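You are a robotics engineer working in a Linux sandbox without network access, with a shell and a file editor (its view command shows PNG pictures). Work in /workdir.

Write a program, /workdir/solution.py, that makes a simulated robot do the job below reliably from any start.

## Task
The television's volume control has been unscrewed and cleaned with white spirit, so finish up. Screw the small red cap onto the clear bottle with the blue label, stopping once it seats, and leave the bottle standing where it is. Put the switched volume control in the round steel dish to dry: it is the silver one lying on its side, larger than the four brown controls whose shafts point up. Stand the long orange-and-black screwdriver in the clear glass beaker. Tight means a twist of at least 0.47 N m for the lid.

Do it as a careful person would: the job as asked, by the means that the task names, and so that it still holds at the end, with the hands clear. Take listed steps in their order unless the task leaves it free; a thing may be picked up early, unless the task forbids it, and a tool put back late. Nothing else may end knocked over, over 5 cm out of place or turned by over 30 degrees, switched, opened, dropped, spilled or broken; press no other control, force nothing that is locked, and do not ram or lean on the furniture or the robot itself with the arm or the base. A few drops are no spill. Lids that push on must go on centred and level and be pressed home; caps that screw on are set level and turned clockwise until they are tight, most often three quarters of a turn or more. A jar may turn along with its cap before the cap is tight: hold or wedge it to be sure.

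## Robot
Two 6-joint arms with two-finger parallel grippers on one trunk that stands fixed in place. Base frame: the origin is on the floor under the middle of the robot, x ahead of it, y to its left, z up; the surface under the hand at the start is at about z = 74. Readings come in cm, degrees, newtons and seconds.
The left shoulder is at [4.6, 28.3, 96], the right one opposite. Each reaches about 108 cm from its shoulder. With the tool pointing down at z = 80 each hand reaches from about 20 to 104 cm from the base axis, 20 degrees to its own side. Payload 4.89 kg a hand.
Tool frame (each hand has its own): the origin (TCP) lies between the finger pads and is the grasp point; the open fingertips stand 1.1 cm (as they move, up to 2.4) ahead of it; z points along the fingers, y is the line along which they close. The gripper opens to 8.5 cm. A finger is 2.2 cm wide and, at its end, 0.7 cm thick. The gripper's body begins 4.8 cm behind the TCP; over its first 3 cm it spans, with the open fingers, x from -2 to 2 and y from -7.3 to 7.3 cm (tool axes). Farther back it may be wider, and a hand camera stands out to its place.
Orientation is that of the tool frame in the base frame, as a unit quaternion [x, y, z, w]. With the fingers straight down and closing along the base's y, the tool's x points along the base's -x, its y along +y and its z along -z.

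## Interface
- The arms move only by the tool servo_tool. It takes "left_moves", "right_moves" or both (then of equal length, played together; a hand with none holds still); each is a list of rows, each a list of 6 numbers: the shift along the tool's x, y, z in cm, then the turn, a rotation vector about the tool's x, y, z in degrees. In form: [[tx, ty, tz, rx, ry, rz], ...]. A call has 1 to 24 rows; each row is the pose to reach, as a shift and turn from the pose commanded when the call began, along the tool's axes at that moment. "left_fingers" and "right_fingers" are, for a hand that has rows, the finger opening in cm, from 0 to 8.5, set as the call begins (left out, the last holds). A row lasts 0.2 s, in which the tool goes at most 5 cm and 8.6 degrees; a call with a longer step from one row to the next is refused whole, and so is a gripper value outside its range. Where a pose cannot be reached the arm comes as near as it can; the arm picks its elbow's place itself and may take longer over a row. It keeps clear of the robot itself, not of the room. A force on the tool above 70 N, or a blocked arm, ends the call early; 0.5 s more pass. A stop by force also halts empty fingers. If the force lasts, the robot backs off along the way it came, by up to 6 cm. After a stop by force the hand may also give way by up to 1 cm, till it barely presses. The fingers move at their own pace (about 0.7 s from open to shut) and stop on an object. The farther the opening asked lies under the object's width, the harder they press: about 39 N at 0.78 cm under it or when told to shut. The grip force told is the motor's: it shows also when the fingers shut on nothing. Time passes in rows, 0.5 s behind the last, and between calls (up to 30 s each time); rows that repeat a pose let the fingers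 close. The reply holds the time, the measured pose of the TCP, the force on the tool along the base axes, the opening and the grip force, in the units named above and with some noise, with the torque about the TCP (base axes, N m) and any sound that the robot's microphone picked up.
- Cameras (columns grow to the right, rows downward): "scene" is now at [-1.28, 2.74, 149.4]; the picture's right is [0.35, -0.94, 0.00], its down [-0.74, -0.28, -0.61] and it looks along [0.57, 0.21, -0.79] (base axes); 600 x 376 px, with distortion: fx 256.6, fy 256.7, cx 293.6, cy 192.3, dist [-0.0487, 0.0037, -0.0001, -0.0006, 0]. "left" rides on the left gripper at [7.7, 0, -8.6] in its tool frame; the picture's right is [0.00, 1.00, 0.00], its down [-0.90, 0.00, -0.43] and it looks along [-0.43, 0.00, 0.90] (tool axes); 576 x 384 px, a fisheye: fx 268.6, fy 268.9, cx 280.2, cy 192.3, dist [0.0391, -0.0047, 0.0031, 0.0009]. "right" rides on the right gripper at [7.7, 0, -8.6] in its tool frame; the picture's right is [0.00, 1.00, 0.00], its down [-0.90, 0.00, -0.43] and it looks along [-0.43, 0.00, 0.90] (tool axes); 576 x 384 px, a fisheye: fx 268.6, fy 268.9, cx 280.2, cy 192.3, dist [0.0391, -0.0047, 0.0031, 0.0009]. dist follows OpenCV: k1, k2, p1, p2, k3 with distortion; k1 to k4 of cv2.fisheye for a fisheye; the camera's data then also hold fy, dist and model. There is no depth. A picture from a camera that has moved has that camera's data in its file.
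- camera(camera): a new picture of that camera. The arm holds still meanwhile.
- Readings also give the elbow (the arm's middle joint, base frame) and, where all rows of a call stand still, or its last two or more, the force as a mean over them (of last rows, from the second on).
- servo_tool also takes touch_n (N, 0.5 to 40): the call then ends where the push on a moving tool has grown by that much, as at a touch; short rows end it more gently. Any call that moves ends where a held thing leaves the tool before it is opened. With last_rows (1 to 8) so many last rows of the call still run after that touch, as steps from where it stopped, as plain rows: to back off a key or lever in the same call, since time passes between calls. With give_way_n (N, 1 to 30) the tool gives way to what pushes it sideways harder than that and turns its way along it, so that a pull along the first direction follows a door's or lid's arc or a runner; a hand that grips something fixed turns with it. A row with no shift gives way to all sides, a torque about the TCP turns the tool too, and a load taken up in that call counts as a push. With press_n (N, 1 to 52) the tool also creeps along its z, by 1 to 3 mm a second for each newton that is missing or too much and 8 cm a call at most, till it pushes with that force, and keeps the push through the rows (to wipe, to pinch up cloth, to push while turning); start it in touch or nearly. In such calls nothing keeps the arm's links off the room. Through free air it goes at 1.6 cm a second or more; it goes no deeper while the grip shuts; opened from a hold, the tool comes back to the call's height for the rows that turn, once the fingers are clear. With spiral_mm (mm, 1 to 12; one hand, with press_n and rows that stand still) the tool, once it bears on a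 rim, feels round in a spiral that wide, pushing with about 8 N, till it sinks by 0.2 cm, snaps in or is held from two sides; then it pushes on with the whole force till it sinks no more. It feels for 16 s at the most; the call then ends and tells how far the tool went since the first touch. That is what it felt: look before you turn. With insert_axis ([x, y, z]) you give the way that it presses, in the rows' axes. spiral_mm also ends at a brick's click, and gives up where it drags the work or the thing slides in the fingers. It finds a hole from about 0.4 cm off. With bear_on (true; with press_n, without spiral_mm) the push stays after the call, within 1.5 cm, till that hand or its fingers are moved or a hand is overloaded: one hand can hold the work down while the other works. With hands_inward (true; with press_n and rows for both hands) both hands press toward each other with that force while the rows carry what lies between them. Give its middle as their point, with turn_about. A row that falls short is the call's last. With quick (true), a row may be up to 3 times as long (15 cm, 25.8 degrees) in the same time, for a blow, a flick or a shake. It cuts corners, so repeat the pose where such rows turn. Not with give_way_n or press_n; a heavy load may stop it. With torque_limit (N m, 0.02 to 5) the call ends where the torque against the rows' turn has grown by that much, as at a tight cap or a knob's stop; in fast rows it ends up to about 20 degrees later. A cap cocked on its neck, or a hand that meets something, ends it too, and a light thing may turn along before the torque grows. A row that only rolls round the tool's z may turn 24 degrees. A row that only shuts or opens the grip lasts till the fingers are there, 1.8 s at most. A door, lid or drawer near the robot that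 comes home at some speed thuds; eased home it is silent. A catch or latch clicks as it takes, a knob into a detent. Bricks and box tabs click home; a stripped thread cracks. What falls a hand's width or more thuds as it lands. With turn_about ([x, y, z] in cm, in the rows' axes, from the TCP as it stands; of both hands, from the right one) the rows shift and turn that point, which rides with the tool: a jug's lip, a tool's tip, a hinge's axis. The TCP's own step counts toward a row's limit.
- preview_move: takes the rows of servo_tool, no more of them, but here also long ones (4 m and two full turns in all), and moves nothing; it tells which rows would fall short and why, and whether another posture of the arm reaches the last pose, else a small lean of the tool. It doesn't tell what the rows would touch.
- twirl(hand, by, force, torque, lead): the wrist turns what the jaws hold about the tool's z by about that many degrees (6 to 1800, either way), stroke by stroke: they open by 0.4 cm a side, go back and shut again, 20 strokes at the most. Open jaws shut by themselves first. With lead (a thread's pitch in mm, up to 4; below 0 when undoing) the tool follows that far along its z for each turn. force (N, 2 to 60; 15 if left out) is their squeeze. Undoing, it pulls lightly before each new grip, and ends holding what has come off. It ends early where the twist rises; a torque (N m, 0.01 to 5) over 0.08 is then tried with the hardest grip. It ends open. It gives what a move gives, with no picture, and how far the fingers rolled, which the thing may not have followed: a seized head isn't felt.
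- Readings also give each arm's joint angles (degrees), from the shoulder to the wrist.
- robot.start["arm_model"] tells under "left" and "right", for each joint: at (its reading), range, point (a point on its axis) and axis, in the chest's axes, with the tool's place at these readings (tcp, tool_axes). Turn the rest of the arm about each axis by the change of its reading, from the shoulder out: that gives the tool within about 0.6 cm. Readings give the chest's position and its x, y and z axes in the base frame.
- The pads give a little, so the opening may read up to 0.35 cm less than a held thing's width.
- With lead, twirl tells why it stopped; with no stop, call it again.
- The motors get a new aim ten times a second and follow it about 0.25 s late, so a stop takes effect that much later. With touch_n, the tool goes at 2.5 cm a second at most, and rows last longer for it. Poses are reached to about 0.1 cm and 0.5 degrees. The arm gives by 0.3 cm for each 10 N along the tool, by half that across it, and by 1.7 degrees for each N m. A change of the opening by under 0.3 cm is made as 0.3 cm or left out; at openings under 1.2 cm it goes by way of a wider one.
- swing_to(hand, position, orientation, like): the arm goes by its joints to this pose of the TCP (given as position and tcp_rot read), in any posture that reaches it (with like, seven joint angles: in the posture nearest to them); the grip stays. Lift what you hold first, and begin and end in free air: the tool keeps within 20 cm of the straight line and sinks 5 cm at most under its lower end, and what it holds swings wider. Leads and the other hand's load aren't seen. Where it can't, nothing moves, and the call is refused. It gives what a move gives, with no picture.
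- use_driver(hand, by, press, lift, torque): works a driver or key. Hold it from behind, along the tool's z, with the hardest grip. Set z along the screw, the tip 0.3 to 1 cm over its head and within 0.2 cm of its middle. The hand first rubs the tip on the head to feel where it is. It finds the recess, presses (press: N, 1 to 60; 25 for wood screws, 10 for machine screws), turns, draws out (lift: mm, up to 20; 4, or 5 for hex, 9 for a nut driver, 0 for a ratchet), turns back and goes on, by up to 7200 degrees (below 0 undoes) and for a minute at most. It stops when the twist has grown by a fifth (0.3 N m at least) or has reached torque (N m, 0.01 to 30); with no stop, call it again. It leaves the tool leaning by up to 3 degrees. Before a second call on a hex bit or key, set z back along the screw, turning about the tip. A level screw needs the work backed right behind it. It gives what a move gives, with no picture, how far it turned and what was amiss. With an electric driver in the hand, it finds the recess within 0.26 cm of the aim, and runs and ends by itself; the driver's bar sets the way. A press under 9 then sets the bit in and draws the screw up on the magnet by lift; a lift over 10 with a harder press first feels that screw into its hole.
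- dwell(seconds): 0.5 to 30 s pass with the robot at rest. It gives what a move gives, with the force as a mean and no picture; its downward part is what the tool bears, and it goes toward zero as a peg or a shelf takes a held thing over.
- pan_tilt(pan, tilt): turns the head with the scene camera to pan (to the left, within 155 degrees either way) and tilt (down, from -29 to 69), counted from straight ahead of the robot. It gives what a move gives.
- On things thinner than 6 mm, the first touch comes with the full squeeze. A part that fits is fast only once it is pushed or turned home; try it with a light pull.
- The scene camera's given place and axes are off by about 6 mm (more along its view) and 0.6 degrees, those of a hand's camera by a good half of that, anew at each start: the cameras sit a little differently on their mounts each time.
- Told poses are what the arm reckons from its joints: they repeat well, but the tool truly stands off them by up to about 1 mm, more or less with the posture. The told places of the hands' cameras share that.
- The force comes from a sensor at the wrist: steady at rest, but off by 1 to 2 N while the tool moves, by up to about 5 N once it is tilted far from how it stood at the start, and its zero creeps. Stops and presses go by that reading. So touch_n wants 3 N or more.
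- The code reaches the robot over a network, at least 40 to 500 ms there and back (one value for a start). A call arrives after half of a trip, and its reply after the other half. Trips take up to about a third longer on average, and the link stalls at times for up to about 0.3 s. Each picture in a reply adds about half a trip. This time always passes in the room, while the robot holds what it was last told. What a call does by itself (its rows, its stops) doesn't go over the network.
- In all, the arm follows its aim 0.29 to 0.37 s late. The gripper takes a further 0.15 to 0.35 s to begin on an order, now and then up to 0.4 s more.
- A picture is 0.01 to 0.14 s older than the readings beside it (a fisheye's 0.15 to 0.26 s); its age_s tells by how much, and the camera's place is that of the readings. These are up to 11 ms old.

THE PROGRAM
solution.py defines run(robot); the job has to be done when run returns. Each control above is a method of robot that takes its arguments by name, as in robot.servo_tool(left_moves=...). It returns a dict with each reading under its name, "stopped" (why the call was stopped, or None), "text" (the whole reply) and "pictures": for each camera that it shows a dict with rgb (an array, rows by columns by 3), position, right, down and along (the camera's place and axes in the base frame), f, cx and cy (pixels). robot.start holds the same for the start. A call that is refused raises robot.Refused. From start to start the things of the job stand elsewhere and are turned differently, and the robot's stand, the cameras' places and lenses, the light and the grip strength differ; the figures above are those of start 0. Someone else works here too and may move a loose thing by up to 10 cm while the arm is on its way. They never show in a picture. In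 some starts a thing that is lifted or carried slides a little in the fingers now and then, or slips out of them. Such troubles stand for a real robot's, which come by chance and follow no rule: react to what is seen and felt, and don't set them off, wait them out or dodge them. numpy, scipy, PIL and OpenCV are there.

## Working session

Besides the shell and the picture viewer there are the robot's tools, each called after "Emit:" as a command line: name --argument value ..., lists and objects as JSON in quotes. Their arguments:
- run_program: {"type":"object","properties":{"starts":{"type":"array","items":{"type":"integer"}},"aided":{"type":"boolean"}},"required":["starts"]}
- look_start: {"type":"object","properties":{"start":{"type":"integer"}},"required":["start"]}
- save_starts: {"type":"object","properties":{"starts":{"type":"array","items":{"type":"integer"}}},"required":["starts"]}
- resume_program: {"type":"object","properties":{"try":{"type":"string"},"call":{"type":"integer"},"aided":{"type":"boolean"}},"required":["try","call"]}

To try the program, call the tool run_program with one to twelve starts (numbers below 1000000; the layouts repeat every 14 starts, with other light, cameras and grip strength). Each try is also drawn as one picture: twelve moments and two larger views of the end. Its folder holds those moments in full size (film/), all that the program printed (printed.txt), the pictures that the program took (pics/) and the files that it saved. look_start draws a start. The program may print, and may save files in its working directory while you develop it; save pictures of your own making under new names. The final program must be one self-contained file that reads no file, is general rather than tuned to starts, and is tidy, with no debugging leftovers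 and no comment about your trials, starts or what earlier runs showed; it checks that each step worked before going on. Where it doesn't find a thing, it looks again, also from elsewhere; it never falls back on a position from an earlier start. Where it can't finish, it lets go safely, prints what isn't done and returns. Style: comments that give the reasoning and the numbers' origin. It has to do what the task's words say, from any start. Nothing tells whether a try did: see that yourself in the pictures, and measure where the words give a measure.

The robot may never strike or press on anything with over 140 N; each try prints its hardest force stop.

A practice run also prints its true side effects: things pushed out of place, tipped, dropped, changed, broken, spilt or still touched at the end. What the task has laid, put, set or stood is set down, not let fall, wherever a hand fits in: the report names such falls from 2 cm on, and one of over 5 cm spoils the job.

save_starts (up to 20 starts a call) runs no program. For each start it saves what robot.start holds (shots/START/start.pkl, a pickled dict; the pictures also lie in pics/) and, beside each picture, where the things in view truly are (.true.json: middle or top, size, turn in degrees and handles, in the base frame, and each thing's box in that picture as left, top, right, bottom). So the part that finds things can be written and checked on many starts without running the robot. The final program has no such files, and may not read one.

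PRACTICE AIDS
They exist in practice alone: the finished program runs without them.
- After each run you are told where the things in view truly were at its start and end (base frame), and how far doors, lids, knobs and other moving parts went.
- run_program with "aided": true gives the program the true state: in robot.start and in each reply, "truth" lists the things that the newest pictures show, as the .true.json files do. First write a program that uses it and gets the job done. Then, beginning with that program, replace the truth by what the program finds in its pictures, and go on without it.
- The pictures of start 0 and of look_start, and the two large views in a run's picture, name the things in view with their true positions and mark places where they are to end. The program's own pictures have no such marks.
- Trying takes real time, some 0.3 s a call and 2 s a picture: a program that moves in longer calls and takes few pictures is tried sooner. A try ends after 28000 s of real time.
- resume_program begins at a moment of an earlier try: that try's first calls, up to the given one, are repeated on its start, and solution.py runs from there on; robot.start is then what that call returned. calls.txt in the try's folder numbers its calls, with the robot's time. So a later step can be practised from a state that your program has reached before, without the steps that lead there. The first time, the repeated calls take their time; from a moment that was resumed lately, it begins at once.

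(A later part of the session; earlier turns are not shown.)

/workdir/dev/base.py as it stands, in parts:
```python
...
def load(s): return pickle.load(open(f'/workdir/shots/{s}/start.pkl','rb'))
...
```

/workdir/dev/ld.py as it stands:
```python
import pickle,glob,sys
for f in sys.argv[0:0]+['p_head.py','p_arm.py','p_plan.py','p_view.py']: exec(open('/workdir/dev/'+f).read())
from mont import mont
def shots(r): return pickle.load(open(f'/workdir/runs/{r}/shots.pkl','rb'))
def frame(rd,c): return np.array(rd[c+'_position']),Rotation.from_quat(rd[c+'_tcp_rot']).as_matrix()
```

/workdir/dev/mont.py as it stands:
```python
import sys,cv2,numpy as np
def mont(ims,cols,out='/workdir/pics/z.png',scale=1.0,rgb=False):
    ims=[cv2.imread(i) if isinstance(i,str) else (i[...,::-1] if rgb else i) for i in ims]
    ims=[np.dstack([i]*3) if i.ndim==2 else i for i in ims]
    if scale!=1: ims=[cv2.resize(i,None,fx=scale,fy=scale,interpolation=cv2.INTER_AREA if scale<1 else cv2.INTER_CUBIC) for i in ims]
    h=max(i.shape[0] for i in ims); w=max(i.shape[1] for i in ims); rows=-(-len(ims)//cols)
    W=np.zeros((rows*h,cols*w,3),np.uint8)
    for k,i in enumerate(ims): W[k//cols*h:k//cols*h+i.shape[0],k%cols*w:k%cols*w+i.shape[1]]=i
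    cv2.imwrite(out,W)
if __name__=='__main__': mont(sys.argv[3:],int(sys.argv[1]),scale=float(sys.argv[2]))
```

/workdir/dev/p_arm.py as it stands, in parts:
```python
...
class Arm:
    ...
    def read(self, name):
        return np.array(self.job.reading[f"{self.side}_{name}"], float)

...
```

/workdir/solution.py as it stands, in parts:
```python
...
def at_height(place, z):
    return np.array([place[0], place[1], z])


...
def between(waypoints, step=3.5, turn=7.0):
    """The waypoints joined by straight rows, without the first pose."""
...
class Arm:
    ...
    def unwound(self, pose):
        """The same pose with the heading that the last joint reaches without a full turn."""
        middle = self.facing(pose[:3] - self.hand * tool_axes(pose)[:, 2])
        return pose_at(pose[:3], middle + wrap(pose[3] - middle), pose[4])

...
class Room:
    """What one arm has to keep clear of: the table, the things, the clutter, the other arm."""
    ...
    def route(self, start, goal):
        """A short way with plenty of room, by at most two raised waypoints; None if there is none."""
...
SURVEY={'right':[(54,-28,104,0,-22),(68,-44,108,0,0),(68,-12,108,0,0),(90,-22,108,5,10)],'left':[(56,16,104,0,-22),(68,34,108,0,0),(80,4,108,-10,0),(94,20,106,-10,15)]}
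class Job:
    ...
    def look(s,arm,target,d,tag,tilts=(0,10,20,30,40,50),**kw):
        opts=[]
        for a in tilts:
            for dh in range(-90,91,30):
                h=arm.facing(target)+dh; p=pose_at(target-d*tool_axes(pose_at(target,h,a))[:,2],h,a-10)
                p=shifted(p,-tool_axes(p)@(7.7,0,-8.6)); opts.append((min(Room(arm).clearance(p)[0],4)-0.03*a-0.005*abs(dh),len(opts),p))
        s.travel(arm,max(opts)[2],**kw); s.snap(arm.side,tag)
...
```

Emit:
run_program --starts '[14,15,17,20,21,23,24,25,26,27,30,32]' --aided true

```text
start 14: the program ran to its end; ended at 45 s after 31 calls; force stops 0; side effects: none; picture: runs/010_start14/film.png
truly, at the start (base frame, cm): white spirit bottle middle [87.2, -12.2, 86.1], turned 24.0 degrees; switched volume control middle [79.4, 8.9, 75.2], turned -129.0 degrees; steel parts dish middle [62.7, 25.1, 76.1], turned -175.0 degrees; cross screwdriver middle [57.9, -10.6, 75.5], turned 96.0 degrees; lab beaker middle [73.8, -13.6, 78.7], turned 88.0 degrees
truly, at the end (base frame, cm): white spirit bottle middle [87.2, -12.2, 86.1], turned 24.0 degrees; switched volume control middle [79.4, 8.9, 75.2], turned -129.0 degrees; steel parts dish middle [62.7, 25.1, 76.1], turned -175.0 degrees; cross screwdriver middle [57.9, -10.6, 75.5], turned 96.0 degrees; lab beaker middle [73.8, -13.6, 78.7], turned 88.0 degrees; turret board middle [83.0, -22.5, 74.9], turned -96.0 degrees; lid middle [70.0, 5.0, 75.1], turned -90.0 degrees; volume shaft middle [78.1, 6.3, 75.2], turned to 0.0 degrees (shut 0.0, open 300.0); circuit board middle [82.5, -33.5, 74.8], turned -86.0 degrees; yellow-violet-red power resistor middle [89.5, -36.0, 74.8], turned -90.0 degrees; brown-black-orange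 power resistor middle [91.1, -36.0, 74.8], turned -88.0 degrees; orange-white-red resistor middle [85.7, 12.7, 74.2], turned -62.0 degrees; component meter middle [103.5, -22.5, 76.6], turned -90.0 degrees; brown-black-brown resistor middle [86.6, 13.3, 74.2], turned -60.0 degrees; brown-red-red resistor middle [87.5, 13.5, 74.2], turned -60.0 degrees; axial capacitor middle [93.7, -37.5, 74.9], turned -90.0 degrees
truly, parts that move: volume shaft turns from 0 (shut) to 300 (open) degrees: 0 at the start, 0 to 0 on the way, 0 at the end; meter range dial turns from 0 (shut) to 180 (open) degrees: 0 at the start, 0 to 0 on the way, 0 at the end; temperature dial turns from 0 (shut) to 270 (open) degrees: 0 at the start, 0 to 0 on the way, 0 at the end; soldering station switch turns from 0 (shut) to 24 (open) degrees: -0 at the start, -0 to -0 on the way, -0 at the end; black tuning shaft turns from 0 (shut) to 270 (open) degrees: -0 at the start, -0 to -0 on the way, -0 at the end; nylon tuning sleeve turns from 0 (shut) to 300 (open) degrees: -0 at the start, -0 to -0 on the way, -0 at the end; 1M control shaft turns from 0 (shut) to 280 (open) degrees: 0 at the start, 0 to 0 on the way, 0 at the end; 50K control shaft turns from 0 (shut) to 280 (open) degrees: 0 at the start, 0 to 0 on the way, 0 at the end

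start 15: the program ran to its end; ended at 56 s after 31 calls; force stops 0; side effects: none; picture: runs/010_start15/film.png
truly, at the start (base frame, cm): white spirit bottle middle [87.5, -5.9, 86.1], turned -145.0 degrees; switched volume control middle [97.3, 4.5, 75.2], turned -58.0 degrees; steel parts dish middle [55.8, 28.7, 76.1], turned -167.0 degrees; cross screwdriver middle [62.4, -7.6, 75.5], turned -73.0 degrees; lab beaker middle [69.0, -36.8, 78.7], turned 94.0 degrees
truly, at the end (base frame, cm): white spirit bottle middle [87.5, -5.9, 86.1], turned -145.0 degrees; switched volume control middle [97.3, 4.5, 75.2], turned -58.0 degrees; steel parts dish middle [55.8, 28.7, 76.1], turned -167.0 degrees; cross screwdriver middle [62.4, -7.6, 75.5], turned -73.0 degrees; lab beaker middle [69.0, -36.8, 78.7], turned 94.0 degrees; solder reel middle [80.3, -40.7, 75.5], turned -90.0 degrees; circuit board middle [82.5, -28.5, 74.8], turned -86.0 degrees; soldering iron middle [87.4, -50.0, 79.1], turned 180.0 degrees; yellow-violet-red power resistor middle [89.5, -31.0, 74.8], turned -90.0 degrees; glass fuse middle [91.0, -37.8, 74.7], turned -90.0 degrees; brown-black-orange power resistor middle [91.1, -31.0, 74.8], turned -88.0 degrees; turret board middle [83.0, -17.5, 74.9], turned -96.0 degrees; axial capacitor middle [93.7, -32.5, 74.9], turned -90.0 degrees; parts tray middle [93.5, -33.0, 74.9], turned -90.0 degrees; soldering iron cradle middle [91.5, -50.0, 77.3], turned 0.0 degrees; brass wool tip cleaner middle [82.0, -59.5, 75.6], turned -90.0 degrees
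truly, parts that move: soldering station switch turns from 0 (shut) to 24 (open) degrees: -0 at the start, -0 to -0 on the way, -0 at the end; meter range dial turns from 0 (shut) to 180 (open) degrees: 0 at the start, 0 to 0 on the way, 0 at the end; temperature dial turns from 0 (shut) to 270 (open) degrees: 0 at the start, 0 to 0 on the way, 0 at the end; nylon tuning sleeve turns from 0 (shut) to 300 (open) degrees: -0 at the start, -0 to -0 on the way, -0 at the end; black tuning shaft turns from 0 (shut) to 270 (open) degrees: -0 at the start, -0 to -0 on the way, -0 at the end; volume shaft turns from 0 (shut) to 300 (open) degrees: 0 at the start, 0 to 0 on the way, 0 at the end; 1M control shaft turns from 0 (shut) to 280 (open) degrees: 0 at the start, 0 to 0 on the way, 0 at the end; 50K control shaft turns from 0 (shut) to 280 (open) degrees: 0 at the start, 0 to 0 on the way, 0 at the end

start 17: the program ran to its end; ended at 58 s after 31 calls; force stops 0; side effects: none; picture: runs/010_start17/film.png
truly, at the start (base frame, cm): white spirit bottle middle [80.7, -6.5, 86.1], turned 136.0 degrees; switched volume control middle [95.4, -5.0, 75.2], turned 0.0 degrees; steel parts dish middle [59.5, 16.6, 76.1], turned -127.0 degrees; cross screwdriver middle [53.9, -15.7, 75.5], turned 42.0 degrees; lab beaker middle [66.2, -38.8, 78.7], turned 158.0 degrees
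truly, at the end (base frame, cm): white spirit bottle middle [80.7, -6.5, 86.1], turned 136.0 degrees; switched volume control middle [95.4, -5.0, 75.2], turned 0.0 degrees; steel parts dish middle [59.5, 16.6, 76.1], turned -127.0 degrees; cross screwdriver middle [53.9, -15.7, 75.5], turned 42.0 degrees; lab beaker middle [66.2, -38.8, 78.7], turned 158.0 degrees; circuit board middle [77.5, -38.5, 74.8], turned -86.0 degrees; solder reel middle [75.3, -50.7, 75.5], turned -90.0 degrees; turret board middle [78.0, -27.5, 74.9], turned -96.0 degrees; yellow-violet-red power resistor middle [84.5, -41.0, 74.8], turned -90.0 degrees; brown-black-orange power resistor middle [86.1, -41.0, 74.8], turned -88.0 degrees; glass fuse middle [84.2, -47.8, 74.7], turned -90.0 degrees; glass fuse middle [86.0, -47.8, 74.7], turned -90.0 degrees; axial capacitor middle [88.7, -42.5, 74.9], turned -90.0 degrees; parts tray middle [88.5, -43.0, 74.9], turned -90.0 degrees; soldering iron middle [82.4, -60.0, 79.1], turned 180.0 degrees; axial capacitor middle [91.3, -42.5, 74.9], turned -90.0 degrees
truly, parts that move: soldering station switch turns from 0 (shut) to 24 (open) degrees: -0 at the start, -0 to -0 on the way, -0 at the end; meter range dial turns from 0 (shut) to 180 (open) degrees: 0 at the start, 0 to 0 on the way, 0 at the end; temperature dial turns from 0 (shut) to 270 (open) degrees: 0 at the start, 0 to 0 on the way, 0 at the end; nylon tuning sleeve turns from 0 (shut) to 300 (open) degrees: -0 at the start, -0 to -0 on the way, -0 at the end; black tuning shaft turns from 0 (shut) to 270 (open) degrees: -0 at the start, -0 to -0 on the way, -0 at the end; 1M control shaft turns from 0 (shut) to 280 (open) degrees: 0 at the start, 0 to 0 on the way, 0 at the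 end; 50K control shaft turns from 0 (shut) to 280 (open) degrees: 0 at the start, 0 to 0 on the way, 0 at the end; 500R control shaft turns from 0 (shut) to 280 (open) degrees: 0 at the start, 0 to 0 on the way, 0 at the end

start 20: the program ran to its end; ended at 49 s after 31 calls; force stops 0; side effects: none; picture: runs/010_start20/film.png
truly, at the start (base frame, cm): white spirit bottle middle [80.7, -7.1, 86.1], turned -72.0 degrees; switched volume control middle [92.2, 1.1, 75.2], turned 3.0 degrees; steel parts dish middle [57.4, 30.4, 76.1], turned 74.0 degrees; cross screwdriver middle [57.8, -29.4, 75.5], turned 120.0 degrees; lab beaker middle [53.6, -5.6, 78.7], turned 129.0 degrees
truly, at the end (base frame, cm): white spirit bottle middle [80.7, -7.1, 86.1], turned -72.0 degrees; switched volume control middle [92.2, 1.1, 75.2], turned 3.0 degrees; steel parts dish middle [57.4, 30.4, 76.1], turned 74.0 degrees; cross screwdriver middle [57.8, -29.4, 75.5], turned 120.0 degrees; lab beaker middle [53.6, -5.6, 78.7], turned 129.0 degrees; lid middle [70.0, 5.0, 75.1], turned -90.0 degrees; turret board middle [83.0, -22.5, 74.9], turned -96.0 degrees
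truly, parts that move: soldering station switch turns from 0 (shut) to 24 (open) degrees: -0 at the start, -0 to -0 on the way, -0 at the end; meter range dial turns from 0 (shut) to 180 (open) degrees: 0 at the start, 0 to 0 on the way, 0 at the end; temperature dial turns from 0 (shut) to 270 (open) degrees: 0 at the start, 0 to 0 on the way, 0 at the end; black tuning shaft turns from 0 (shut) to 270 (open) degrees: -0 at the start, -0 to -0 on the way, -0 at the end; nylon tuning sleeve turns from 0 (shut) to 300 (open) degrees: -0 at the start, -0 to -0 on the way, -0 at the end; volume shaft turns from 0 (shut) to 300 (open) degrees: 0 at the start, 0 to 0 on the way, 0 at the end; 1M control shaft turns from 0 (shut) to 280 (open) degrees: 0 at the start, 0 to 0 on the way, 0 at the end; 50K control shaft turns from 0 (shut) to 280 (open) degrees: 0 at the start, 0 to 0 on the way, 0 at the end

start 21: the program ran to its end; ended at 57 s after 31 calls; force stops 0; side effects: none; picture: runs/010_start21/film.png
truly, at the start (base frame, cm): white spirit bottle middle [84.9, -9.0, 86.1], turned -12.0 degrees; switched volume control middle [79.8, 5.6, 75.2], turned 35.0 degrees; steel parts dish middle [67.4, 31.4, 76.1], turned 103.0 degrees; cross screwdriver middle [54.7, -22.6, 75.5], turned -71.0 degrees; lab beaker middle [69.8, -11.8, 78.7], turned -162.0 degrees
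truly, at the end (base frame, cm): white spirit bottle middle [84.9, -9.0, 86.1], turned -12.0 degrees; switched volume control middle [79.8, 5.6, 75.2], turned 35.0 degrees; steel parts dish middle [67.4, 31.4, 76.1], turned 103.0 degrees; cross screwdriver middle [54.7, -22.6, 75.5], turned -71.0 degrees; lab beaker middle [69.8, -11.8, 78.7], turned -162.0 degrees; lid middle [70.0, 0.0, 75.1], turned -90.0 degrees; turret board middle [83.0, -27.5, 74.9], turned -96.0 degrees; volume shaft middle [81.9, 7.7, 75.2], turned to 0.0 degrees (shut 0.0, open 300.0); orange-white-red resistor middle [85.7, 7.7, 74.2], turned -62.0 degrees; brown-black-brown resistor middle [86.6, 8.3, 74.2], turned -60.0 degrees; brown-red-red resistor middle [87.5, 8.5, 74.2], turned -60.0 degrees; red-red-brown resistor middle [88.4, 8.8, 74.2], turned -62.0 degrees; small electrolytic capacitor middle [90.8, 7.6, 74.3], turned -55.0 degrees; circuit board middle [82.5, -38.5, 74.8], turned -86.0 degrees; small snap bushing middle [86.6, 14.7, 74.3], turned -90.0 degrees; small snap bushing middle [85.1, 15.7, 74.3], turned -90.0 degrees
truly, parts that move: soldering station switch turns from 0 (shut) to 24 (open) degrees: -0 at the start, -0 to -0 on the way, -0 at the end; meter range dial turns from 0 (shut) to 180 (open) degrees: 0 at the start, 0 to 0 on the way, 0 at the end; temperature dial turns from 0 (shut) to 270 (open) degrees: 0 at the start, 0 to 0 on the way, 0 at the end; volume shaft turns from 0 (shut) to 300 (open) degrees: 0 at the start, 0 to 0 on the way, 0 at the end; black tuning shaft turns from 0 (shut) to 270 (open) degrees: -0 at the start, -0 to -0 on the way, -0 at the end; nylon tuning sleeve turns from 0 (shut) to 300 (open) degrees: -0 at the start,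 -0 to -0 on the way, -0 at the end; 1M control shaft turns from 0 (shut) to 280 (open) degrees: 0 at the start, 0 to 0 on the way, 0 at the end; 50K control shaft turns from 0 (shut) to 280 (open) degrees: 0 at the start, 0 to 0 on the way, 0 at the end
stopped in row 8 (left hand): the arm was blocked (forearm on something outside); the commanded pose is now the measured one

start 23: the program ran to its end; ended at 49 s after 31 calls; force stops 0; side effects: none; picture: runs/010_start23/film.png
truly, at the start (base frame, cm): white spirit bottle middle [91.9, -1.7, 86.1], turned 126.0 degrees; switched volume control middle [80.4, 17.9, 75.2], turned -2.0 degrees; steel parts dish middle [55.8, 27.5, 76.1], turned -4.0 degrees; cross screwdriver middle [53.8, -2.3, 75.5], turned 121.0 degrees; lab beaker middle [58.4, -21.8, 78.7], turned -127.0 degrees
truly, at the end (base frame, cm): white spirit bottle middle [91.9, -1.7, 86.1], turned 126.0 degrees; switched volume control middle [80.4, 17.9, 75.2], turned -2.0 degrees; steel parts dish middle [55.8, 27.5, 76.1], turned -4.0 degrees; cross screwdriver middle [53.8, -2.3, 75.5], turned 121.0 degrees; lab beaker middle [58.4, -21.8, 78.7], turned -127.0 degrees; turret board middle [83.0, -22.5, 74.9], turned -96.0 degrees; circuit board middle [82.5, -33.5, 74.8], turned -86.0 degrees; lid middle [70.0, 5.0, 75.1], turned -90.0 degrees; solder reel middle [80.3, -45.7, 75.5], turned -90.0 degrees; yellow-violet-red power resistor middle [89.5, -36.0, 74.8], turned -90.0 degrees; brown-black-orange power resistor middle [91.1, -36.0, 74.8], turned -88.0 degrees; axial capacitor middle [93.7, -37.5, 74.9], turned -90.0 degrees; parts tray middle [93.5, -38.0, 74.9], turned -90.0 degrees; glass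 fuse middle [91.0, -42.8, 74.7], turned -90.0 degrees
truly, parts that move: soldering station switch turns from 0 (shut) to 24 (open) degrees: -0 at the start, -0 to -0 on the way, -0 at the end; meter range dial turns from 0 (shut) to 180 (open) degrees: 0 at the start, 0 to 0 on the way, 0 at the end; temperature dial turns from 0 (shut) to 270 (open) degrees: 0 at the start, 0 to 0 on the way, 0 at the end; volume shaft turns from 0 (shut) to 300 (open) degrees: 0 at the start, 0 to 0 on the way, 0 at the end; black tuning shaft turns from 0 (shut) to 270 (open) degrees: -0 at the start, -0 to -0 on the way, -0 at the end; nylon tuning sleeve turns from 0 (shut) to 300 (open) degrees: -0 at the start, -0 to -0 on the way, -0 at the end; 50K control shaft turns from 0 (shut) to 280 (open) degrees: 0 at the start, 0 to 0 on the way, 0 at the end; channel shaft turns from 0 (shut) to 330 (open) degrees: 0 at the start, 0 to 0 on the way, 0 at the end

start 24: the program ran to its end; ended at 50 s after 31 calls; force stops 0; side effects: none; picture: runs/010_start24/film.png
truly, at the start (base frame, cm): white spirit bottle middle [79.8, -2.7, 86.1], turned 171.0 degrees; switched volume control middle [94.9, 3.7, 75.2], turned 78.0 degrees; steel parts dish middle [70.2, 33.6, 76.1], turned 179.0 degrees; cross screwdriver middle [61.1, -11.6, 75.5], turned 100.0 degrees; lab beaker middle [70.8, -44.0, 78.7], turned 37.0 degrees
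truly, at the end (base frame, cm): white spirit bottle middle [79.8, -2.7, 86.1], turned 171.0 degrees; switched volume control middle [94.9, 3.7, 75.2], turned 78.0 degrees; steel parts dish middle [70.2, 33.6, 76.1], turned 179.0 degrees; cross screwdriver middle [61.1, -11.6, 75.5], turned 100.0 degrees; lab beaker middle [70.8, -44.0, 78.7], turned 37.0 degrees; solder reel middle [85.3, -45.7, 75.5], turned -90.0 degrees; circuit board middle [87.5, -33.5, 74.8], turned -86.0 degrees; soldering iron middle [92.4, -55.0, 79.1], turned 180.0 degrees; yellow-violet-red power resistor middle [94.5, -36.0, 74.8], turned -90.0 degrees; brass wool tip cleaner middle [87.0, -64.5, 75.6], turned -90.0 degrees; brown-black-orange power resistor middle [96.1, -36.0, 74.8], turned -88.0 degrees; soldering iron cradle middle [96.5, -55.0, 77.3], turned 0.0 degrees; turret board middle [88.0, -22.5, 74.9], turned -96.0 degrees; parts tray middle [98.5, -38.0, 74.9], turned -90.0 degrees; soldering station switch middle [107.4, -45.7, 80.4], turned to -0.0 degrees (shut 0.0, open 24.0); temperature dial middle [106.8, -39.3, 78.2], turned to 0.0 degrees (shut 0.0, open 270.0)
truly, parts that move: meter range dial turns from 0 (shut) to 180 (open) degrees: 0 at the start, 0 to 0 on the way, 0 at the end; temperature dial turns from 0 (shut) to 270 (open) degrees: 0 at the start, 0 to 0 on the way, 0 at the end; black tuning shaft turns from 0 (shut) to 270 (open) degrees: -0 at the start, -0 to -0 on the way, -0 at the end; nylon tuning sleeve turns from 0 (shut) to 300 (open) degrees: -0 at the start, -0 to -0 on the way, -0 at the end; 50K control shaft turns from 0 (shut) to 280 (open) degrees: 0 at the start, 0 to 0 on the way, 0 at the end; 250K control shaft turns from 0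 (shut) to 280 (open) degrees: 0 at the start, 0 to 0 on the way, 0 at the end; volume shaft turns from 0 (shut) to 300 (open) degrees: 0 at the start, 0 to 0 on the way, 0 at the end; 1M control shaft turns from 0 (shut) to 280 (open) degrees: 0 at the start, 0 to 0 on the way, 0 at the end

start 25: the program ran to its end; ended at 48 s after 31 calls; force stops 0; side effects: none; picture: runs/010_start25/film.png
truly, at the start (base frame, cm): white spirit bottle middle [89.4, -9.1, 86.1], turned 90.0 degrees; switched volume control middle [86.3, 5.1, 75.2], turned -16.0 degrees; steel parts dish middle [70.3, 20.1, 76.1], turned 17.0 degrees; cross screwdriver middle [68.4, -34.1, 75.5], turned -177.0 degrees; lab beaker middle [66.4, -7.5, 78.7], turned -145.0 degrees
truly, at the end (base frame, cm): white spirit bottle middle [89.4, -9.1, 86.1], turned 90.0 degrees; switched volume control middle [86.3, 5.1, 75.2], turned -16.0 degrees; steel parts dish middle [70.3, 20.1, 76.1], turned 17.0 degrees; cross screwdriver middle [68.4, -34.1, 75.5], turned -177.0 degrees; lab beaker middle [66.4, -7.5, 78.7], turned -145.0 degrees; lid middle [75.0, 5.0, 75.1], turned -90.0 degrees; turret board middle [88.0, -22.5, 74.9], turned -96.0 degrees; orange-white-red resistor middle [90.7, 12.7, 74.2], turned -62.0 degrees; brown-black-brown resistor middle [91.6, 13.3, 74.2], turned -60.0 degrees; brown-red-red resistor middle [92.5, 13.5, 74.2], turned -60.0 degrees; circuit board middle [87.5, -33.5, 74.8], turned -86.0 degrees; red-red-brown resistor middle [93.4, 13.8, 74.2], turned -62.0 degrees; small electrolytic capacitor middle [95.8, 12.6, 74.3], turned -55.0 degrees; small electrolytic capacitor middle [96.6, 13.6, 74.3], turned -56.0 degrees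; small snap bushing middle [90.1, 20.7, 74.3], turned -90.0 degrees; small snap bushing middle [91.6, 19.7, 74.3], turned -90.0 degrees
truly, parts that move: volume shaft turns from 0 (shut) to 300 (open) degrees: 0 at the start, 0 to 0 on the way, 0 at the end; meter range dial turns from 0 (shut) to 180 (open) degrees: 0 at the start, 0 to 0 on the way, 0 at the end; soldering station switch turns from 0 (shut) to 24 (open) degrees: -0 at the start, -0 to -0 on the way, -0 at the end; temperature dial turns from 0 (shut) to 270 (open) degrees: 0 at the start, 0 to 0 on the way, 0 at the end; black tuning shaft turns from 0 (shut) to 270 (open) degrees: -0 at the start, -0 to -0 on the way, -0 at the end; nylon tuning sleeve turns from 0 (shut) to 300 (open) degrees: -0 at the start, -0 to -0 on the way, -0 at the end; 50K control shaft turns from 0 (shut) to 280 (open) degrees: 0 at the start, 0 to 0 on the way, 0 at the end; 250K control shaft turns from 0 (shut) to 280 (open) degrees: 0 at the start, 0 to 0 on the way, 0 at the end

start 26: the program ran to its end; ended at 46 s after 31 calls; force stops 0; side effects: none; picture: runs/010_start26/film.png
truly, at the start (base frame, cm): white spirit bottle middle [91.4, -8.4, 86.1], turned -58.0 degrees; switched volume control middle [84.7, 4.5, 75.2], turned -27.0 degrees; steel parts dish middle [59.1, 37.2, 76.1], turned -90.0 degrees; cross screwdriver middle [72.8, -3.4, 75.5], turned 0.0 degrees; lab beaker middle [56.9, -20.0, 78.7], turned -141.0 degrees
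truly, at the end (base frame, cm): white spirit bottle middle [91.4, -8.4, 86.1], turned -58.0 degrees; switched volume control middle [84.7, 4.5, 75.2], turned -27.0 degrees; steel parts dish middle [59.1, 37.2, 76.1], turned -90.0 degrees; cross screwdriver middle [72.8, -3.4, 75.5], turned 0.0 degrees; lab beaker middle [56.9, -20.0, 78.7], turned -141.0 degrees; turret board middle [83.0, -22.5, 74.9], turned -96.0 degrees; lid middle [70.0, 5.0, 75.1], turned -90.0 degrees; circuit board middle [82.5, -33.5, 74.8], turned -86.0 degrees; solder reel middle [80.3, -45.7, 75.5], turned -90.0 degrees; brown-black-orange power resistor middle [91.1, -36.0, 74.8], turned -88.0 degrees; volume shaft middle [87.5, 3.7, 75.2], turned to 0.0 degrees (shut 0.0, open 300.0)
truly, parts that move: soldering station switch turns from 0 (shut) to 24 (open) degrees: -0 at the start, -0 to -0 on the way, -0 at the end; volume shaft turns from 0 (shut) to 300 (open) degrees: 0 at the start, 0 to 0 on the way, 0 at the end; meter range dial turns from 0 (shut) to 180 (open) degrees: 0 at the start, 0 to 0 on the way, 0 at the end; temperature dial turns from 0 (shut) to 270 (open) degrees: 0 at the start, 0 to 0 on the way, 0 at the end; black tuning shaft turns from 0 (shut) to 270 (open) degrees: -0 at the start, -0 to -0 on the way, -0 at the end; nylon tuning sleeve turns from 0 (shut) to 300 (open) degrees: -0 at the start, -0 to -0 on the way, -0 at the end; 1M control shaft turns from 0 (shut) to 280 (open) degrees: 0 at the start, 0 to 0 on the way, 0 at the end; 50K control shaft turns from 0 (shut) to 280 (open) degrees: 0 at the start, 0 to 0 on the way, 0 at the end

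start 27: the program ran to its end; ended at 49 s after 31 calls; force stops 0; side effects: none; picture: runs/010_start27/film.png
truly, at the start (base frame, cm): white spirit bottle middle [88.5, -5.3, 86.1], turned -49.0 degrees; switched volume control middle [85.6, 8.1, 75.2], turned -126.0 degrees; steel parts dish middle [64.5, 20.4, 76.1], turned -31.0 degrees; cross screwdriver middle [60.4, -12.2, 75.5], turned 38.0 degrees; lab beaker middle [76.0, -4.0, 78.7], turned -8.0 degrees
truly, at the end (base frame, cm): white spirit bottle middle [88.5, -5.3, 86.1], turned -49.0 degrees; switched volume control middle [85.6, 8.1, 75.2], turned -126.0 degrees; steel parts dish middle [64.5, 20.4, 76.1], turned -31.0 degrees; cross screwdriver middle [60.4, -12.2, 75.5], turned 38.0 degrees; lab beaker middle [76.0, -4.0, 78.7], turned -8.0 degrees; lid middle [75.0, 5.0, 75.1], turned -90.0 degrees; volume shaft middle [84.3, 5.4, 75.2], turned to 0.0 degrees (shut 0.0, open 300.0); orange-white-red resistor middle [90.7, 12.7, 74.2], turned -62.0 degrees; turret board middle [88.0, -22.5, 74.9], turned -96.0 degrees; brown-black-brown resistor middle [91.6, 13.3, 74.2], turned -60.0 degrees; brown-red-red resistor middle [92.5, 13.5, 74.2], turned -60.0 degrees; red-red-brown resistor middle [93.4, 13.8, 74.2], turned -62.0 degrees; small electrolytic capacitor middle [95.8, 12.6, 74.3], turned -55.0 degrees; small electrolytic capacitor middle [96.6, 13.6, 74.3], turned -56.0 degrees; small snap bushing middle [91.6, 19.7, 74.3], turned -90.0 degrees; small snap bushing middle [90.1, 20.7, 74.3], turned -90.0 degrees
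truly, parts that move: meter range dial turns from 0 (shut) to 180 (open) degrees: 0 at the start, 0 to 0 on the way, 0 at the end; temperature dial turns from 0 (shut) to 270 (open) degrees: 0 at the start, 0 to 0 on the way, 0 at the end; volume shaft turns from 0 (shut) to 300 (open) degrees: 0 at the start, 0 to 0 on the way, 0 at the end; black tuning shaft turns from 0 (shut) to 270 (open) degrees: -0 at the start, -0 to -0 on the way, -0 at the end; nylon tuning sleeve turns from 0 (shut) to 300 (open) degrees: -0 at the start, -0 to -0 on the way, -0 at the end; 1M control shaft turns from 0 (shut) to 280 (open) degrees: 0 at the start, 0 to 0 on the way, 0 at the end; 50K control shaft turns from 0 (shut) to 280 (open) degrees: 0 at the start, 0 to 0 on the way, 0 at the end

start 30: the program ran to its end; ended at 56 s after 31 calls; force stops 0; side effects: none; picture: runs/010_start30/film.png
truly, at the start (base frame, cm): white spirit bottle middle [88.9, -3.3, 86.1], turned -51.0 degrees; switched volume control middle [103.2, 8.8, 75.2], turned 82.0 degrees; steel parts dish middle [56.1, 38.5, 76.1], turned -86.0 degrees; cross screwdriver middle [57.0, 7.2, 75.5], turned 153.0 degrees; lab beaker middle [73.1, 1.7, 78.7], turned -162.0 degrees; lid middle [70.0, 10.0, 75.1], turned -90.0 degrees
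truly, at the end (base frame, cm): white spirit bottle middle [88.9, -3.3, 86.1], turned -51.0 degrees; switched volume control middle [103.2, 8.8, 75.2], turned 82.0 degrees; steel parts dish middle [56.1, 38.5, 76.1], turned -86.0 degrees; cross screwdriver middle [57.0, 7.2, 75.5], turned 153.0 degrees; lab beaker middle [73.1, 1.7, 78.7], turned -162.0 degrees; lid middle [70.0, 10.0, 75.1], turned -90.0 degrees; orange-white-red resistor middle [85.7, 17.7, 74.2], turned -62.0 degrees; turret board middle [83.0, -17.5, 74.9], turned -96.0 degrees; brown-red-red resistor middle [87.5, 18.5, 74.2], turned -60.0 degrees; small snap bushing middle [86.5, 24.7, 74.3], turned -90.0 degrees; small snap bushing middle [85.1, 25.8, 74.3], turned -90.0 degrees; four-lug terminal strip middle [96.2, 17.5, 74.3], turned -139.0 degrees; large snap bushing middle [88.6, 25.6, 74.3], turned -90.0 degrees; 1M control shaft middle [99.8, 16.7, 76.4], turned to 0.0 degrees (shut 0.0, open 280.0); large snap bushing middle [86.6, 27.3, 74.3], turned -90.0 degrees; six-lug terminal strip middle [95.6, 20.0, 74.3], turned -135.0 degrees
truly, parts that move: soldering station switch turns from 0 (shut) to 24 (open) degrees: -0 at the start, -0 to -0 on the way, -0 at the end; meter range dial turns from 0 (shut) to 180 (open) degrees: 0 at the start, 0 to 0 on the way, 0 at the end; temperature dial turns from 0 (shut) to 270 (open) degrees: 0 at the start, 0 to 0 on the way, 0 at the end; nylon tuning sleeve turns from 0 (shut) to 300 (open) degrees: -0 at the start, -0 to -0 on the way, -0 at the end; black tuning shaft turns from 0 (shut) to 270 (open) degrees: -0 at the start, -0 to -0 on the way, -0 at the end; 50K control shaft turns from 0 (shut) to 280 (open) degrees: 0 at the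 start, 0 to 0 on the way, 0 at the end; channel shaft turns from 0 (shut) to 330 (open) degrees: 0 at the start, 0 to 0 on the way, 0 at the end; 500R control shaft turns from 0 (shut) to 280 (open) degrees: 0 at the start, 0 to 0 on the way, 0 at the end

start 32: the program ran to its end; ended at 57 s after 31 calls; force stops 0; side effects: none; picture: runs/010_start32/film.png
truly, at the start (base frame, cm): white spirit bottle middle [88.5, -15.8, 86.1], turned 179.0 degrees; switched volume control middle [98.4, 0.5, 75.2], turned -108.0 degrees; steel parts dish middle [59.6, 27.1, 76.1], turned 91.0 degrees; cross screwdriver middle [68.3, -18.2, 75.5], turned 177.0 degrees; lab beaker middle [63.9, -32.1, 78.7], turned -127.0 degrees
truly, at the end (base frame, cm): white spirit bottle middle [88.5, -15.8, 86.1], turned 179.0 degrees; switched volume control middle [98.4, 0.5, 75.2], turned -108.0 degrees; steel parts dish middle [59.6, 27.1, 76.1], turned 91.0 degrees; cross screwdriver middle [68.3, -18.2, 75.5], turned 177.0 degrees; lab beaker middle [63.9, -32.1, 78.7], turned -127.0 degrees; circuit board middle [82.5, -38.5, 74.8], turned -86.0 degrees; turret board middle [83.0, -27.5, 74.9], turned -96.0 degrees; solder reel middle [80.3, -50.7, 75.5], turned -90.0 degrees; yellow-violet-red power resistor middle [89.5, -41.0, 74.8], turned -90.0 degrees; brown-black-orange power resistor middle [91.1, -41.0, 74.8], turned -88.0 degrees; glass fuse middle [91.0, -47.8, 74.7], turned -90.0 degrees; axial capacitor middle [93.7, -42.5, 74.9], turned -90.0 degrees; parts tray middle [93.5, -43.0, 74.9], turned -90.0 degrees; lid middle [70.0, 0.0, 75.1], turned -90.0 degrees; axial capacitor middle [96.3, -42.5, 74.9], turned -90.0 degrees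; soldering iron middle [87.4, -60.0, 79.1], turned 180.0 degrees
truly, parts that move: meter range dial turns from 0 (shut) to 180 (open) degrees: 0 at the start, 0 to 0 on the way, 0 at the end; temperature dial turns from 0 (shut) to 270 (open) degrees: 0 at the start, 0 to 0 on the way, 0 at the end; soldering station switch turns from 0 (shut) to 24 (open) degrees: -0 at the start, -0 to -0 on the way, -0 at the end; black tuning shaft turns from 0 (shut) to 270 (open) degrees: -0 at the start, -0 to -0 on the way, -0 at the end; nylon tuning sleeve turns from 0 (shut) to 300 (open) degrees: -0 at the start, -0 to -0 on the way, -0 at the end; 50K control shaft turns from 0 (shut) to 280 (open) degrees: 0 at the start, 0 to 0 on the way, 0 at the end; channel shaft turns from 0 (shut) to 330 (open) degrees: 0 at the start, 0 to 0 on the way, 0 at the end; 250K control shaft turns from 0 (shut) to 280 (open) degrees: 0 at the start, 0 to 0 on the way, 0 at the end
```

```bash
cd /workdir/runs/010_start21; cut -c1-150 calls.txt | sed -n 1,34p; ls film; cd /workdir/dev; python3 - <<'E'
exec(open('ld.py').read())
for s in shots('010_start21'): print(s[0],s[1],s[3]['t'],s[3]['left_position'],s[3]['left_elbow'],s[3]['left_joint angles'],s[3]['left_force'])
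E
```

```text
1 2.1 s servo_tool
2 4.3 s servo_tool
3 4.7 s camera
4 7.4 s servo_tool
5 7.8 s camera
6 11.1 s servo_tool
7 11.6 s camera
8 14.4 s servo_tool
9 14.9 s camera
10 18.7 s servo_tool
11 21.2 s servo_tool
12 21.6 s camera
13 24.3 s servo_tool
14 24.7 s camera
15 27.9 s servo_tool
16 28.3 s camera
17 31.1 s servo_tool
18 31.5 s camera
19 34.8 s servo_tool
20 35.2 s camera
21 38.1 s servo_tool
22 38.5 s camera
23 41.8 s servo_tool
24 45.5 s servo_tool
25 45.9 s camera
26 49.4 s servo_tool
27 49.8 s camera
28 53.0 s servo_tool
29 53.3 s camera
30 55.8 s servo_tool
31 56.1 s camera
00_0s.png
01_7s.png
02_14s.png
03_14s.png
04_21s.png
05_28s.png
06_35s.png
07_42s.png
08_49s.png
09_49s.png
10_56s.png
11_57s.png
start scene 0.0 [51.38, 22.34, 122.12] [5.1, 41.39, 138.5] [7.7, -1.1, 0.0, 79.5, 78.5, 90.0, 7.7] [0.0, 0.0, 0.0]
start right 0.0 [51.38, 22.34, 122.12] [5.1, 41.39, 138.5] [7.7, -1.1, 0.0, 79.5, 78.5, 90.0, 7.7] [0.0, 0.0, 0.0]
start left 0.0 [51.38, 22.34, 122.12] [5.1, 41.39, 138.5] [7.7, -1.1, 0.0, 79.5, 78.5, 90.0, 7.7] [0.0, 0.0, 0.0]
survey right 4.3 [44.99, 31.98, 112.04] [-5.09, 40.32, 137.0] [-5.0, -15.3, 0.0, 106.5, 91.2, 90.0, -5.0] [0.3, -0.2, -0.1]
survey right 7.4 [45.0, 31.97, 112.03] [-5.09, 40.32, 137.0] [-5.0, -15.3, 0.0, 106.5, 91.2, 90.0, -5.0] [0.3, -0.1, 0.1]
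survey right 11.1 [44.99, 31.99, 112.04] [-5.2, 40.31, 137.0] [-5.0, -15.4, 0.0, 106.5, 91.2, 90.0, -5.1] [0.0, -0.3, 0.1]
survey right 14.4 [45.0, 32.0, 112.04] [-5.11, 40.31, 137.0] [-5.1, -15.3, 0.0, 106.5, 91.2, 90.0, -5.1] [0.1, -0.4, 0.2]
survey left 21.2 [55.98, 15.99, 104.0] [20.71, 38.2, 135.7] [11.8, 20.8, 0.0, 77.4, 76.5, 85.7, 10.8] [-0.5, -1.1, 0.2]
survey left 24.3 [67.9, 34.1, 108.0] [17.98, 42.39, 136.8] [-5.2, 16.3, 0.0, 80.4, 96.8, 89.7, -4.8] [0.1, 0.1, 0.0]
survey left 27.9 [79.89, 3.91, 107.9] [38.6, 30.59, 120.81] [18.0, 54.3, 0.0, 19.0, 73.3, 90.2, 7.9] [0.1, -0.2, -0.2]
survey left 31.1 [94.08, 20.07, 106.0] [40.99, 38.1, 119.81] [5.2, 56.0, 0.0, 23.8, 94.6, 88.8, -4.9] [0.2, 0.1, 0.0]
control left 34.8 [84.24, 9.67, 87.18] [41.81, 34.31, 117.5] [11.0, 59.6, 0.0, 38.4, 92.1, 82.0, 53.8] [0.4, -0.1, 0.3]
dish left 38.1 [73.9, 30.51, 91.05] [31.0, 42.09, 130.4] [-1.9, 36.0, 0.0, 74.6, 101.0, 89.1, 2.1] [-0.2, -0.4, -0.4]
neck right 45.5 [45.04, 31.88, 112.01] [-5.1, 40.3, 137.01] [-4.9, -15.3, 0.0, 106.4, 91.2, 89.9, -4.7] [-0.2, 0.2, -0.1]
cap right 49.4 [45.03, 31.86, 112.01] [-5.1, 40.3, 137.01] [-4.9, -15.3, 0.0, 106.4, 91.2, 89.9, -4.7] [0.0, 0.0, -0.1]
screwdriver right 53.0 [45.05, 31.86, 112.01] [-5.1, 40.3, 137.01] [-4.9, -15.2, 0.0, 106.4, 91.2, 89.9, -4.7] [-0.1, 0.0, 0.0]
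beaker right 55.8 [45.06, 31.87, 112.0] [-5.1, 40.3, 137.01] [-4.9, -15.2, 0.0, 106.4, 91.2, 89.9, -4.7] [-0.4, 0.2, 0.1]
```

View /workdir/runs/010_start21/film.png

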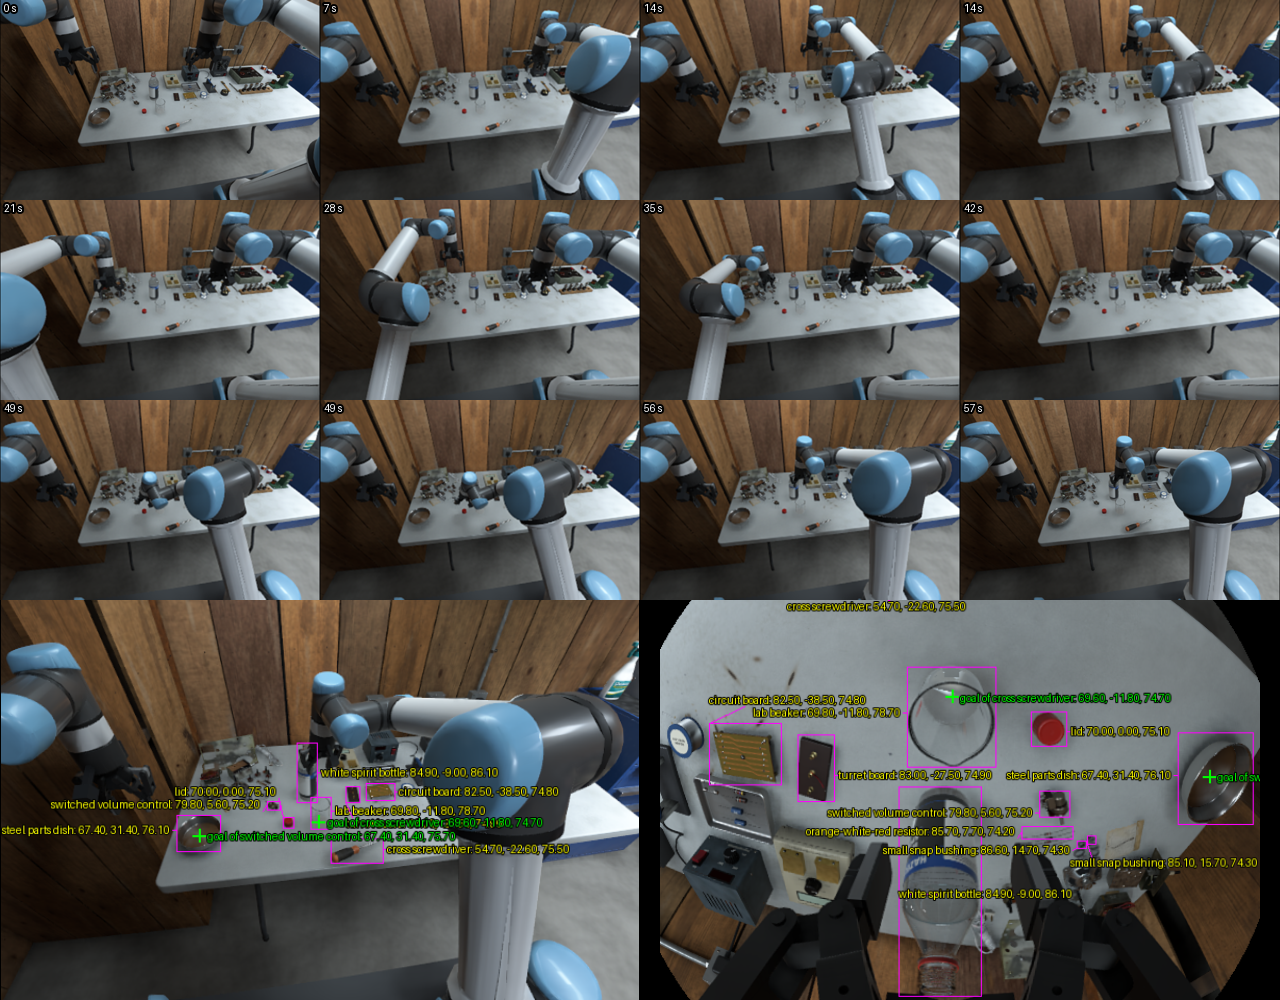

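```bash
cd /workdir/dev; cat > t11.py <<'E'
exec(open('../solution.py').read())
S=pickle.load(open('../runs/010_start21/shots.pkl','rb'))
class Rb: pass
r=Rb(); r.start=dict(S[0][3],pictures={},truth=list(S[-1][4].values())); j=Job(r); L=j.left
def trav(arm,goal,**k):
    way=Room(arm).route(arm.pose,arm.unwound(goal)); rows=between(way,4.5,8.0); print(len(rows),'goal',np.round(goal,1),'row8',np.round(rows[min(7,len(rows)-1)],1))
j.travel=trav; j.snap=lambda *a:0
for i,p in zip((6,7,8,9),SURVEY['left']):
    j.reading=S[i][3]; trav(L,np.array(p,float)); j.reading=S[i+1][3]; print('   got',np.round(L.pose,1))
j.reading=S[10][3]; j.look(L,at_height(j.places['control'],75),22,'control'); j.reading=S[11][3]; print('   got',np.round(L.pose,1))
j.look(L,at_height(j.places['dish'],77),24,'dish'); j.reading=S[12][3]; print('   got',np.round(L.pose,1))
trav(L,L.home); j.reading=S[13][3]; print('   got',np.round(L.pose,1))
for s in S:
    if s[3].get('stopped'): print(s[0],s[3]['t'],s[3]['text'])
E
python3 t11.py
```

```text
7 goal [ 56.  16. 104.   0. -22.] row8 [ 56.  16. 104.  -0. -22.]
   got [ 56.   16.  104.   -0.2 -22.1]
7 goal [ 68.  34. 108.   0.   0.] row8 [ 68.  34. 108.  -0.   0.]
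   got [6.79e+01 3.41e+01 1.08e+02 5.00e-01 1.00e-01]
10 goal [ 80.   4. 108. -10.   0.] row8 [ 78.5   7.8 108.   -8.7   0. ]
   got [ 7.990e+01  3.900e+00  1.079e+02 -1.010e+01  1.000e-01]
7 goal [ 94.  20. 106. -10.  15.] row8 [ 94.  20. 106. -10.  15.]
   got [ 94.1  20.1 106.  -10.2  15. ]
10 goal [ 84.2   9.8  87.2  43.1 -10. ] row8 [85.5 11.1 89.5 36.4 -6.9]
   got [ 84.2   9.7  87.2  43.2 -10. ]
8 goal [ 73.5  31.7  91.2   2.6 -10. ] row8 [ 73.5  31.7  91.2   2.6 -10. ]
   got [73.9 30.5 91.   4.1 -9.7]
10 goal [ 45.  32. 112.   0.   0.] row8 [ 48.6  31.8 109.4   0.5  -1.2]
   got [ 45.   31.9 112.    0.3  -0. ]
dish 38.1 t: 38.1
left_position: [73.9, 30.51, 91.05]
left_tcp_rot: [-0.035, 0.996, -0.007, -0.084]
left_force: [-0.2, -0.4, -0.4]
left_torque: [0.07, -0.03, 0.0]
left_finger_gap: 6.03
left_gripper_force: 0.1
left_joint angles: [-1.9, 36.0, 0.0, 74.6, 101.0, 89.1, 2.1]
left_elbow: [31.0, 42.09, 130.4]
right_position: [45.01, -32.02, 111.81]
right_tcp_rot: [-0.001, 1.0, -0.001, 0.001]
right_force: [0.0, 0.5, 0.2]
right_torque: [-0.08, 0.02, -0.01]
right_finger_gap: 8.53
right_gripper_force: 0.1
right_joint angles: [-5.0, -15.4, 0.0, 106.8, 91.6, 90.1, -5.1]
right_elbow: [-5.2, -40.3, 136.99]
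left joints allow a turn about the tool's z of: [170.0, -170.0]
the left forearm leant on something, up to 20 N
chest position: [0.01, -0.01, 96.01]
chest axes: [[1.0, 0.0001, -0.0001], [-0.0001, 1.0, 0.0003], [0.0001, -0.0003, 1.0]]
head pan, tilt: [-7.0, 43.7]
stops so far: 1
stopped in row 8 (left hand): the arm was blocked (forearm on something outside); the commanded pose is now the measured one
```

```bash
cd /workdir/dev; cat > x_t.py <<'E'
def run(robot):
    print(robot.start['text'][:1200])
    for pan,tilt in ((25,20),(60,25),(25,50)):
        robot.pan_tilt(pan=pan,tilt=tilt); robot.camera(camera='scene')
    robot.camera(camera='left')
    r=robot.servo_tool(right_moves=[[0,0,-0.6*i,8*i,0,0] for i in range(1,11)]); print(r['right_tcp_rot']); robot.camera(camera='right')
    r=robot.servo_tool(right_moves=[[0,0,0,-8*i,0,0] for i in range(1,11)])
E
cp x_t.py ../solution.py
```

```text
(no output)
```

Emit:
resume_program --try "010_start21" --call 21

```text
start 21: the program ran to its end; ended at 53 s after 10 calls; force stops 0; side effects: none; picture: runs/011_start21/film.png
truly, at the start (base frame, cm): white spirit bottle middle [84.9, -9.0, 86.1], turned -12.0 degrees; switched volume control middle [79.8, 5.6, 75.2], turned 35.0 degrees; steel parts dish middle [67.4, 31.4, 76.1], turned 103.0 degrees; cross screwdriver middle [54.7, -22.6, 75.5], turned -71.0 degrees; lab beaker middle [69.8, -11.8, 78.7], turned -162.0 degrees
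truly, at the end (base frame, cm): white spirit bottle middle [84.9, -9.0, 86.1], turned -12.0 degrees; switched volume control middle [79.8, 5.6, 75.2], turned 35.0 degrees; steel parts dish middle [67.4, 31.4, 76.1], turned 103.0 degrees; cross screwdriver middle [54.7, -22.6, 75.5], turned -71.0 degrees; lab beaker middle [69.8, -11.8, 78.7], turned -162.0 degrees; black tuning shaft middle [86.7, 38.6, 77.9], turned to -0.0 degrees (shut 0.0, open 270.0); nylon tuning sleeve middle [87.9, 35.4, 77.4], turned to -0.0 degrees (shut 0.0, open 300.0); taped neon lamp packet middle [84.5, 23.1, 74.3], turned -90.0 degrees; geared tuner middle [89.4, 28.9, 76.8], turned -69.0 degrees; large snap bushing middle [86.6, 17.3, 74.3], turned -90.0 degrees; small snap bushing middle [85.1, 15.7, 74.3], turned -90.0 degrees; small snap bushing middle [86.6, 14.7, 74.3], turned -90.0 degrees; large snap bushing middle [88.6, 15.6, 74.3], turned -90.0 degrees; small loudspeaker middle [93.7, 19.7, 75.6], turned -97.0 degrees; volume shaft middle [81.9, 7.7, 75.2], turned to 0.0 degrees (shut 0.0, open 300.0); brown-black-brown resistor middle [86.6, 8.3, 74.2], turned -60.0 degrees
truly, parts that move: soldering station switch turns from 0 (shut) to 24 (open) degrees: -0 at the start, -0 to -0 on the way, -0 at the end; meter range dial turns from 0 (shut) to 180 (open) degrees: 0 at the start, 0 to 0 on the way, 0 at the end; temperature dial turns from 0 (shut) to 270 (open) degrees: 0 at the start, 0 to 0 on the way, 0 at the end; nylon tuning sleeve turns from 0 (shut) to 300 (open) degrees: -0 at the start, -0 to -0 on the way, -0 at the end; black tuning shaft turns from 0 (shut) to 270 (open) degrees: -0 at the start, -0 to -0 on the way, -0 at the end; volume shaft turns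 from 0 (shut) to 300 (open) degrees: 0 at the start, 0 to 0 on the way, 0 at the end
t: 38.1
left_position: [73.91, 30.5, 91.05]
left_tcp_rot: [-0.035, 0.996, -0.007, -0.084]
left_force: [-0.2, -0.4, -0.4]
left_torque: [0.07, -0.03, 0.0]
left_finger_gap: 6.03
left_gripper_force: 0.0
left_joint angles: [-1.9, 36.0, 0.0, 74.6, 101.0, 89.1, 2.1]
left_elbow: [30.99, 42.11, 130.39]
right_position: [45.02, -32.02, 111.81]
right_tcp_rot: [-0.001, 1.0, -0.001, 0.001]
right_force: [0.0, 0.5, 0.2]
right_torque: [-0.08, 0.02, -0.01]
right_finger_gap: 8.53
right_gripper_force: 0.1
right_joint angles: [-5.0, -15.4, 0.0, 106.8, 91.6, 90.1, -5.1]
right_elbow: [-5.2, -40.29, 136.99]
left joints allow a turn about the tool's z of: [170.0, -170.0]
the left forearm leant on something, up to 20 N
chest position: [0.01, -0.01, 96.01]
chest axes: [[1.0, 0.0001, -0.0001], [-0.0001, 1.0, 0.0003], [0.0001, -0.0003, 1.0]]
head pan, tilt: [-7.0, 43.7]
stops so far: 1
stopped in row 8 (left hand): the arm was blocked (forearm on something outside); the commanded pose is now the measured one
[-0.002, 0.79, -0.613, 0.002]
```

```bash
cd /workdir/dev; ls ../runs/011_start21/pics/*.png; python3 mont.py 3 1 $(ls ../runs/011_start21/pics/*.png | tail -5) ../runs/011_start21/film/00*.png
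```

```text
../runs/011_start21/pics/030_scene.png
../runs/011_start21/pics/032_scene.png
../runs/011_start21/pics/034_scene.png
../runs/011_start21/pics/035_left.png
../runs/011_start21/pics/037_right.png
```

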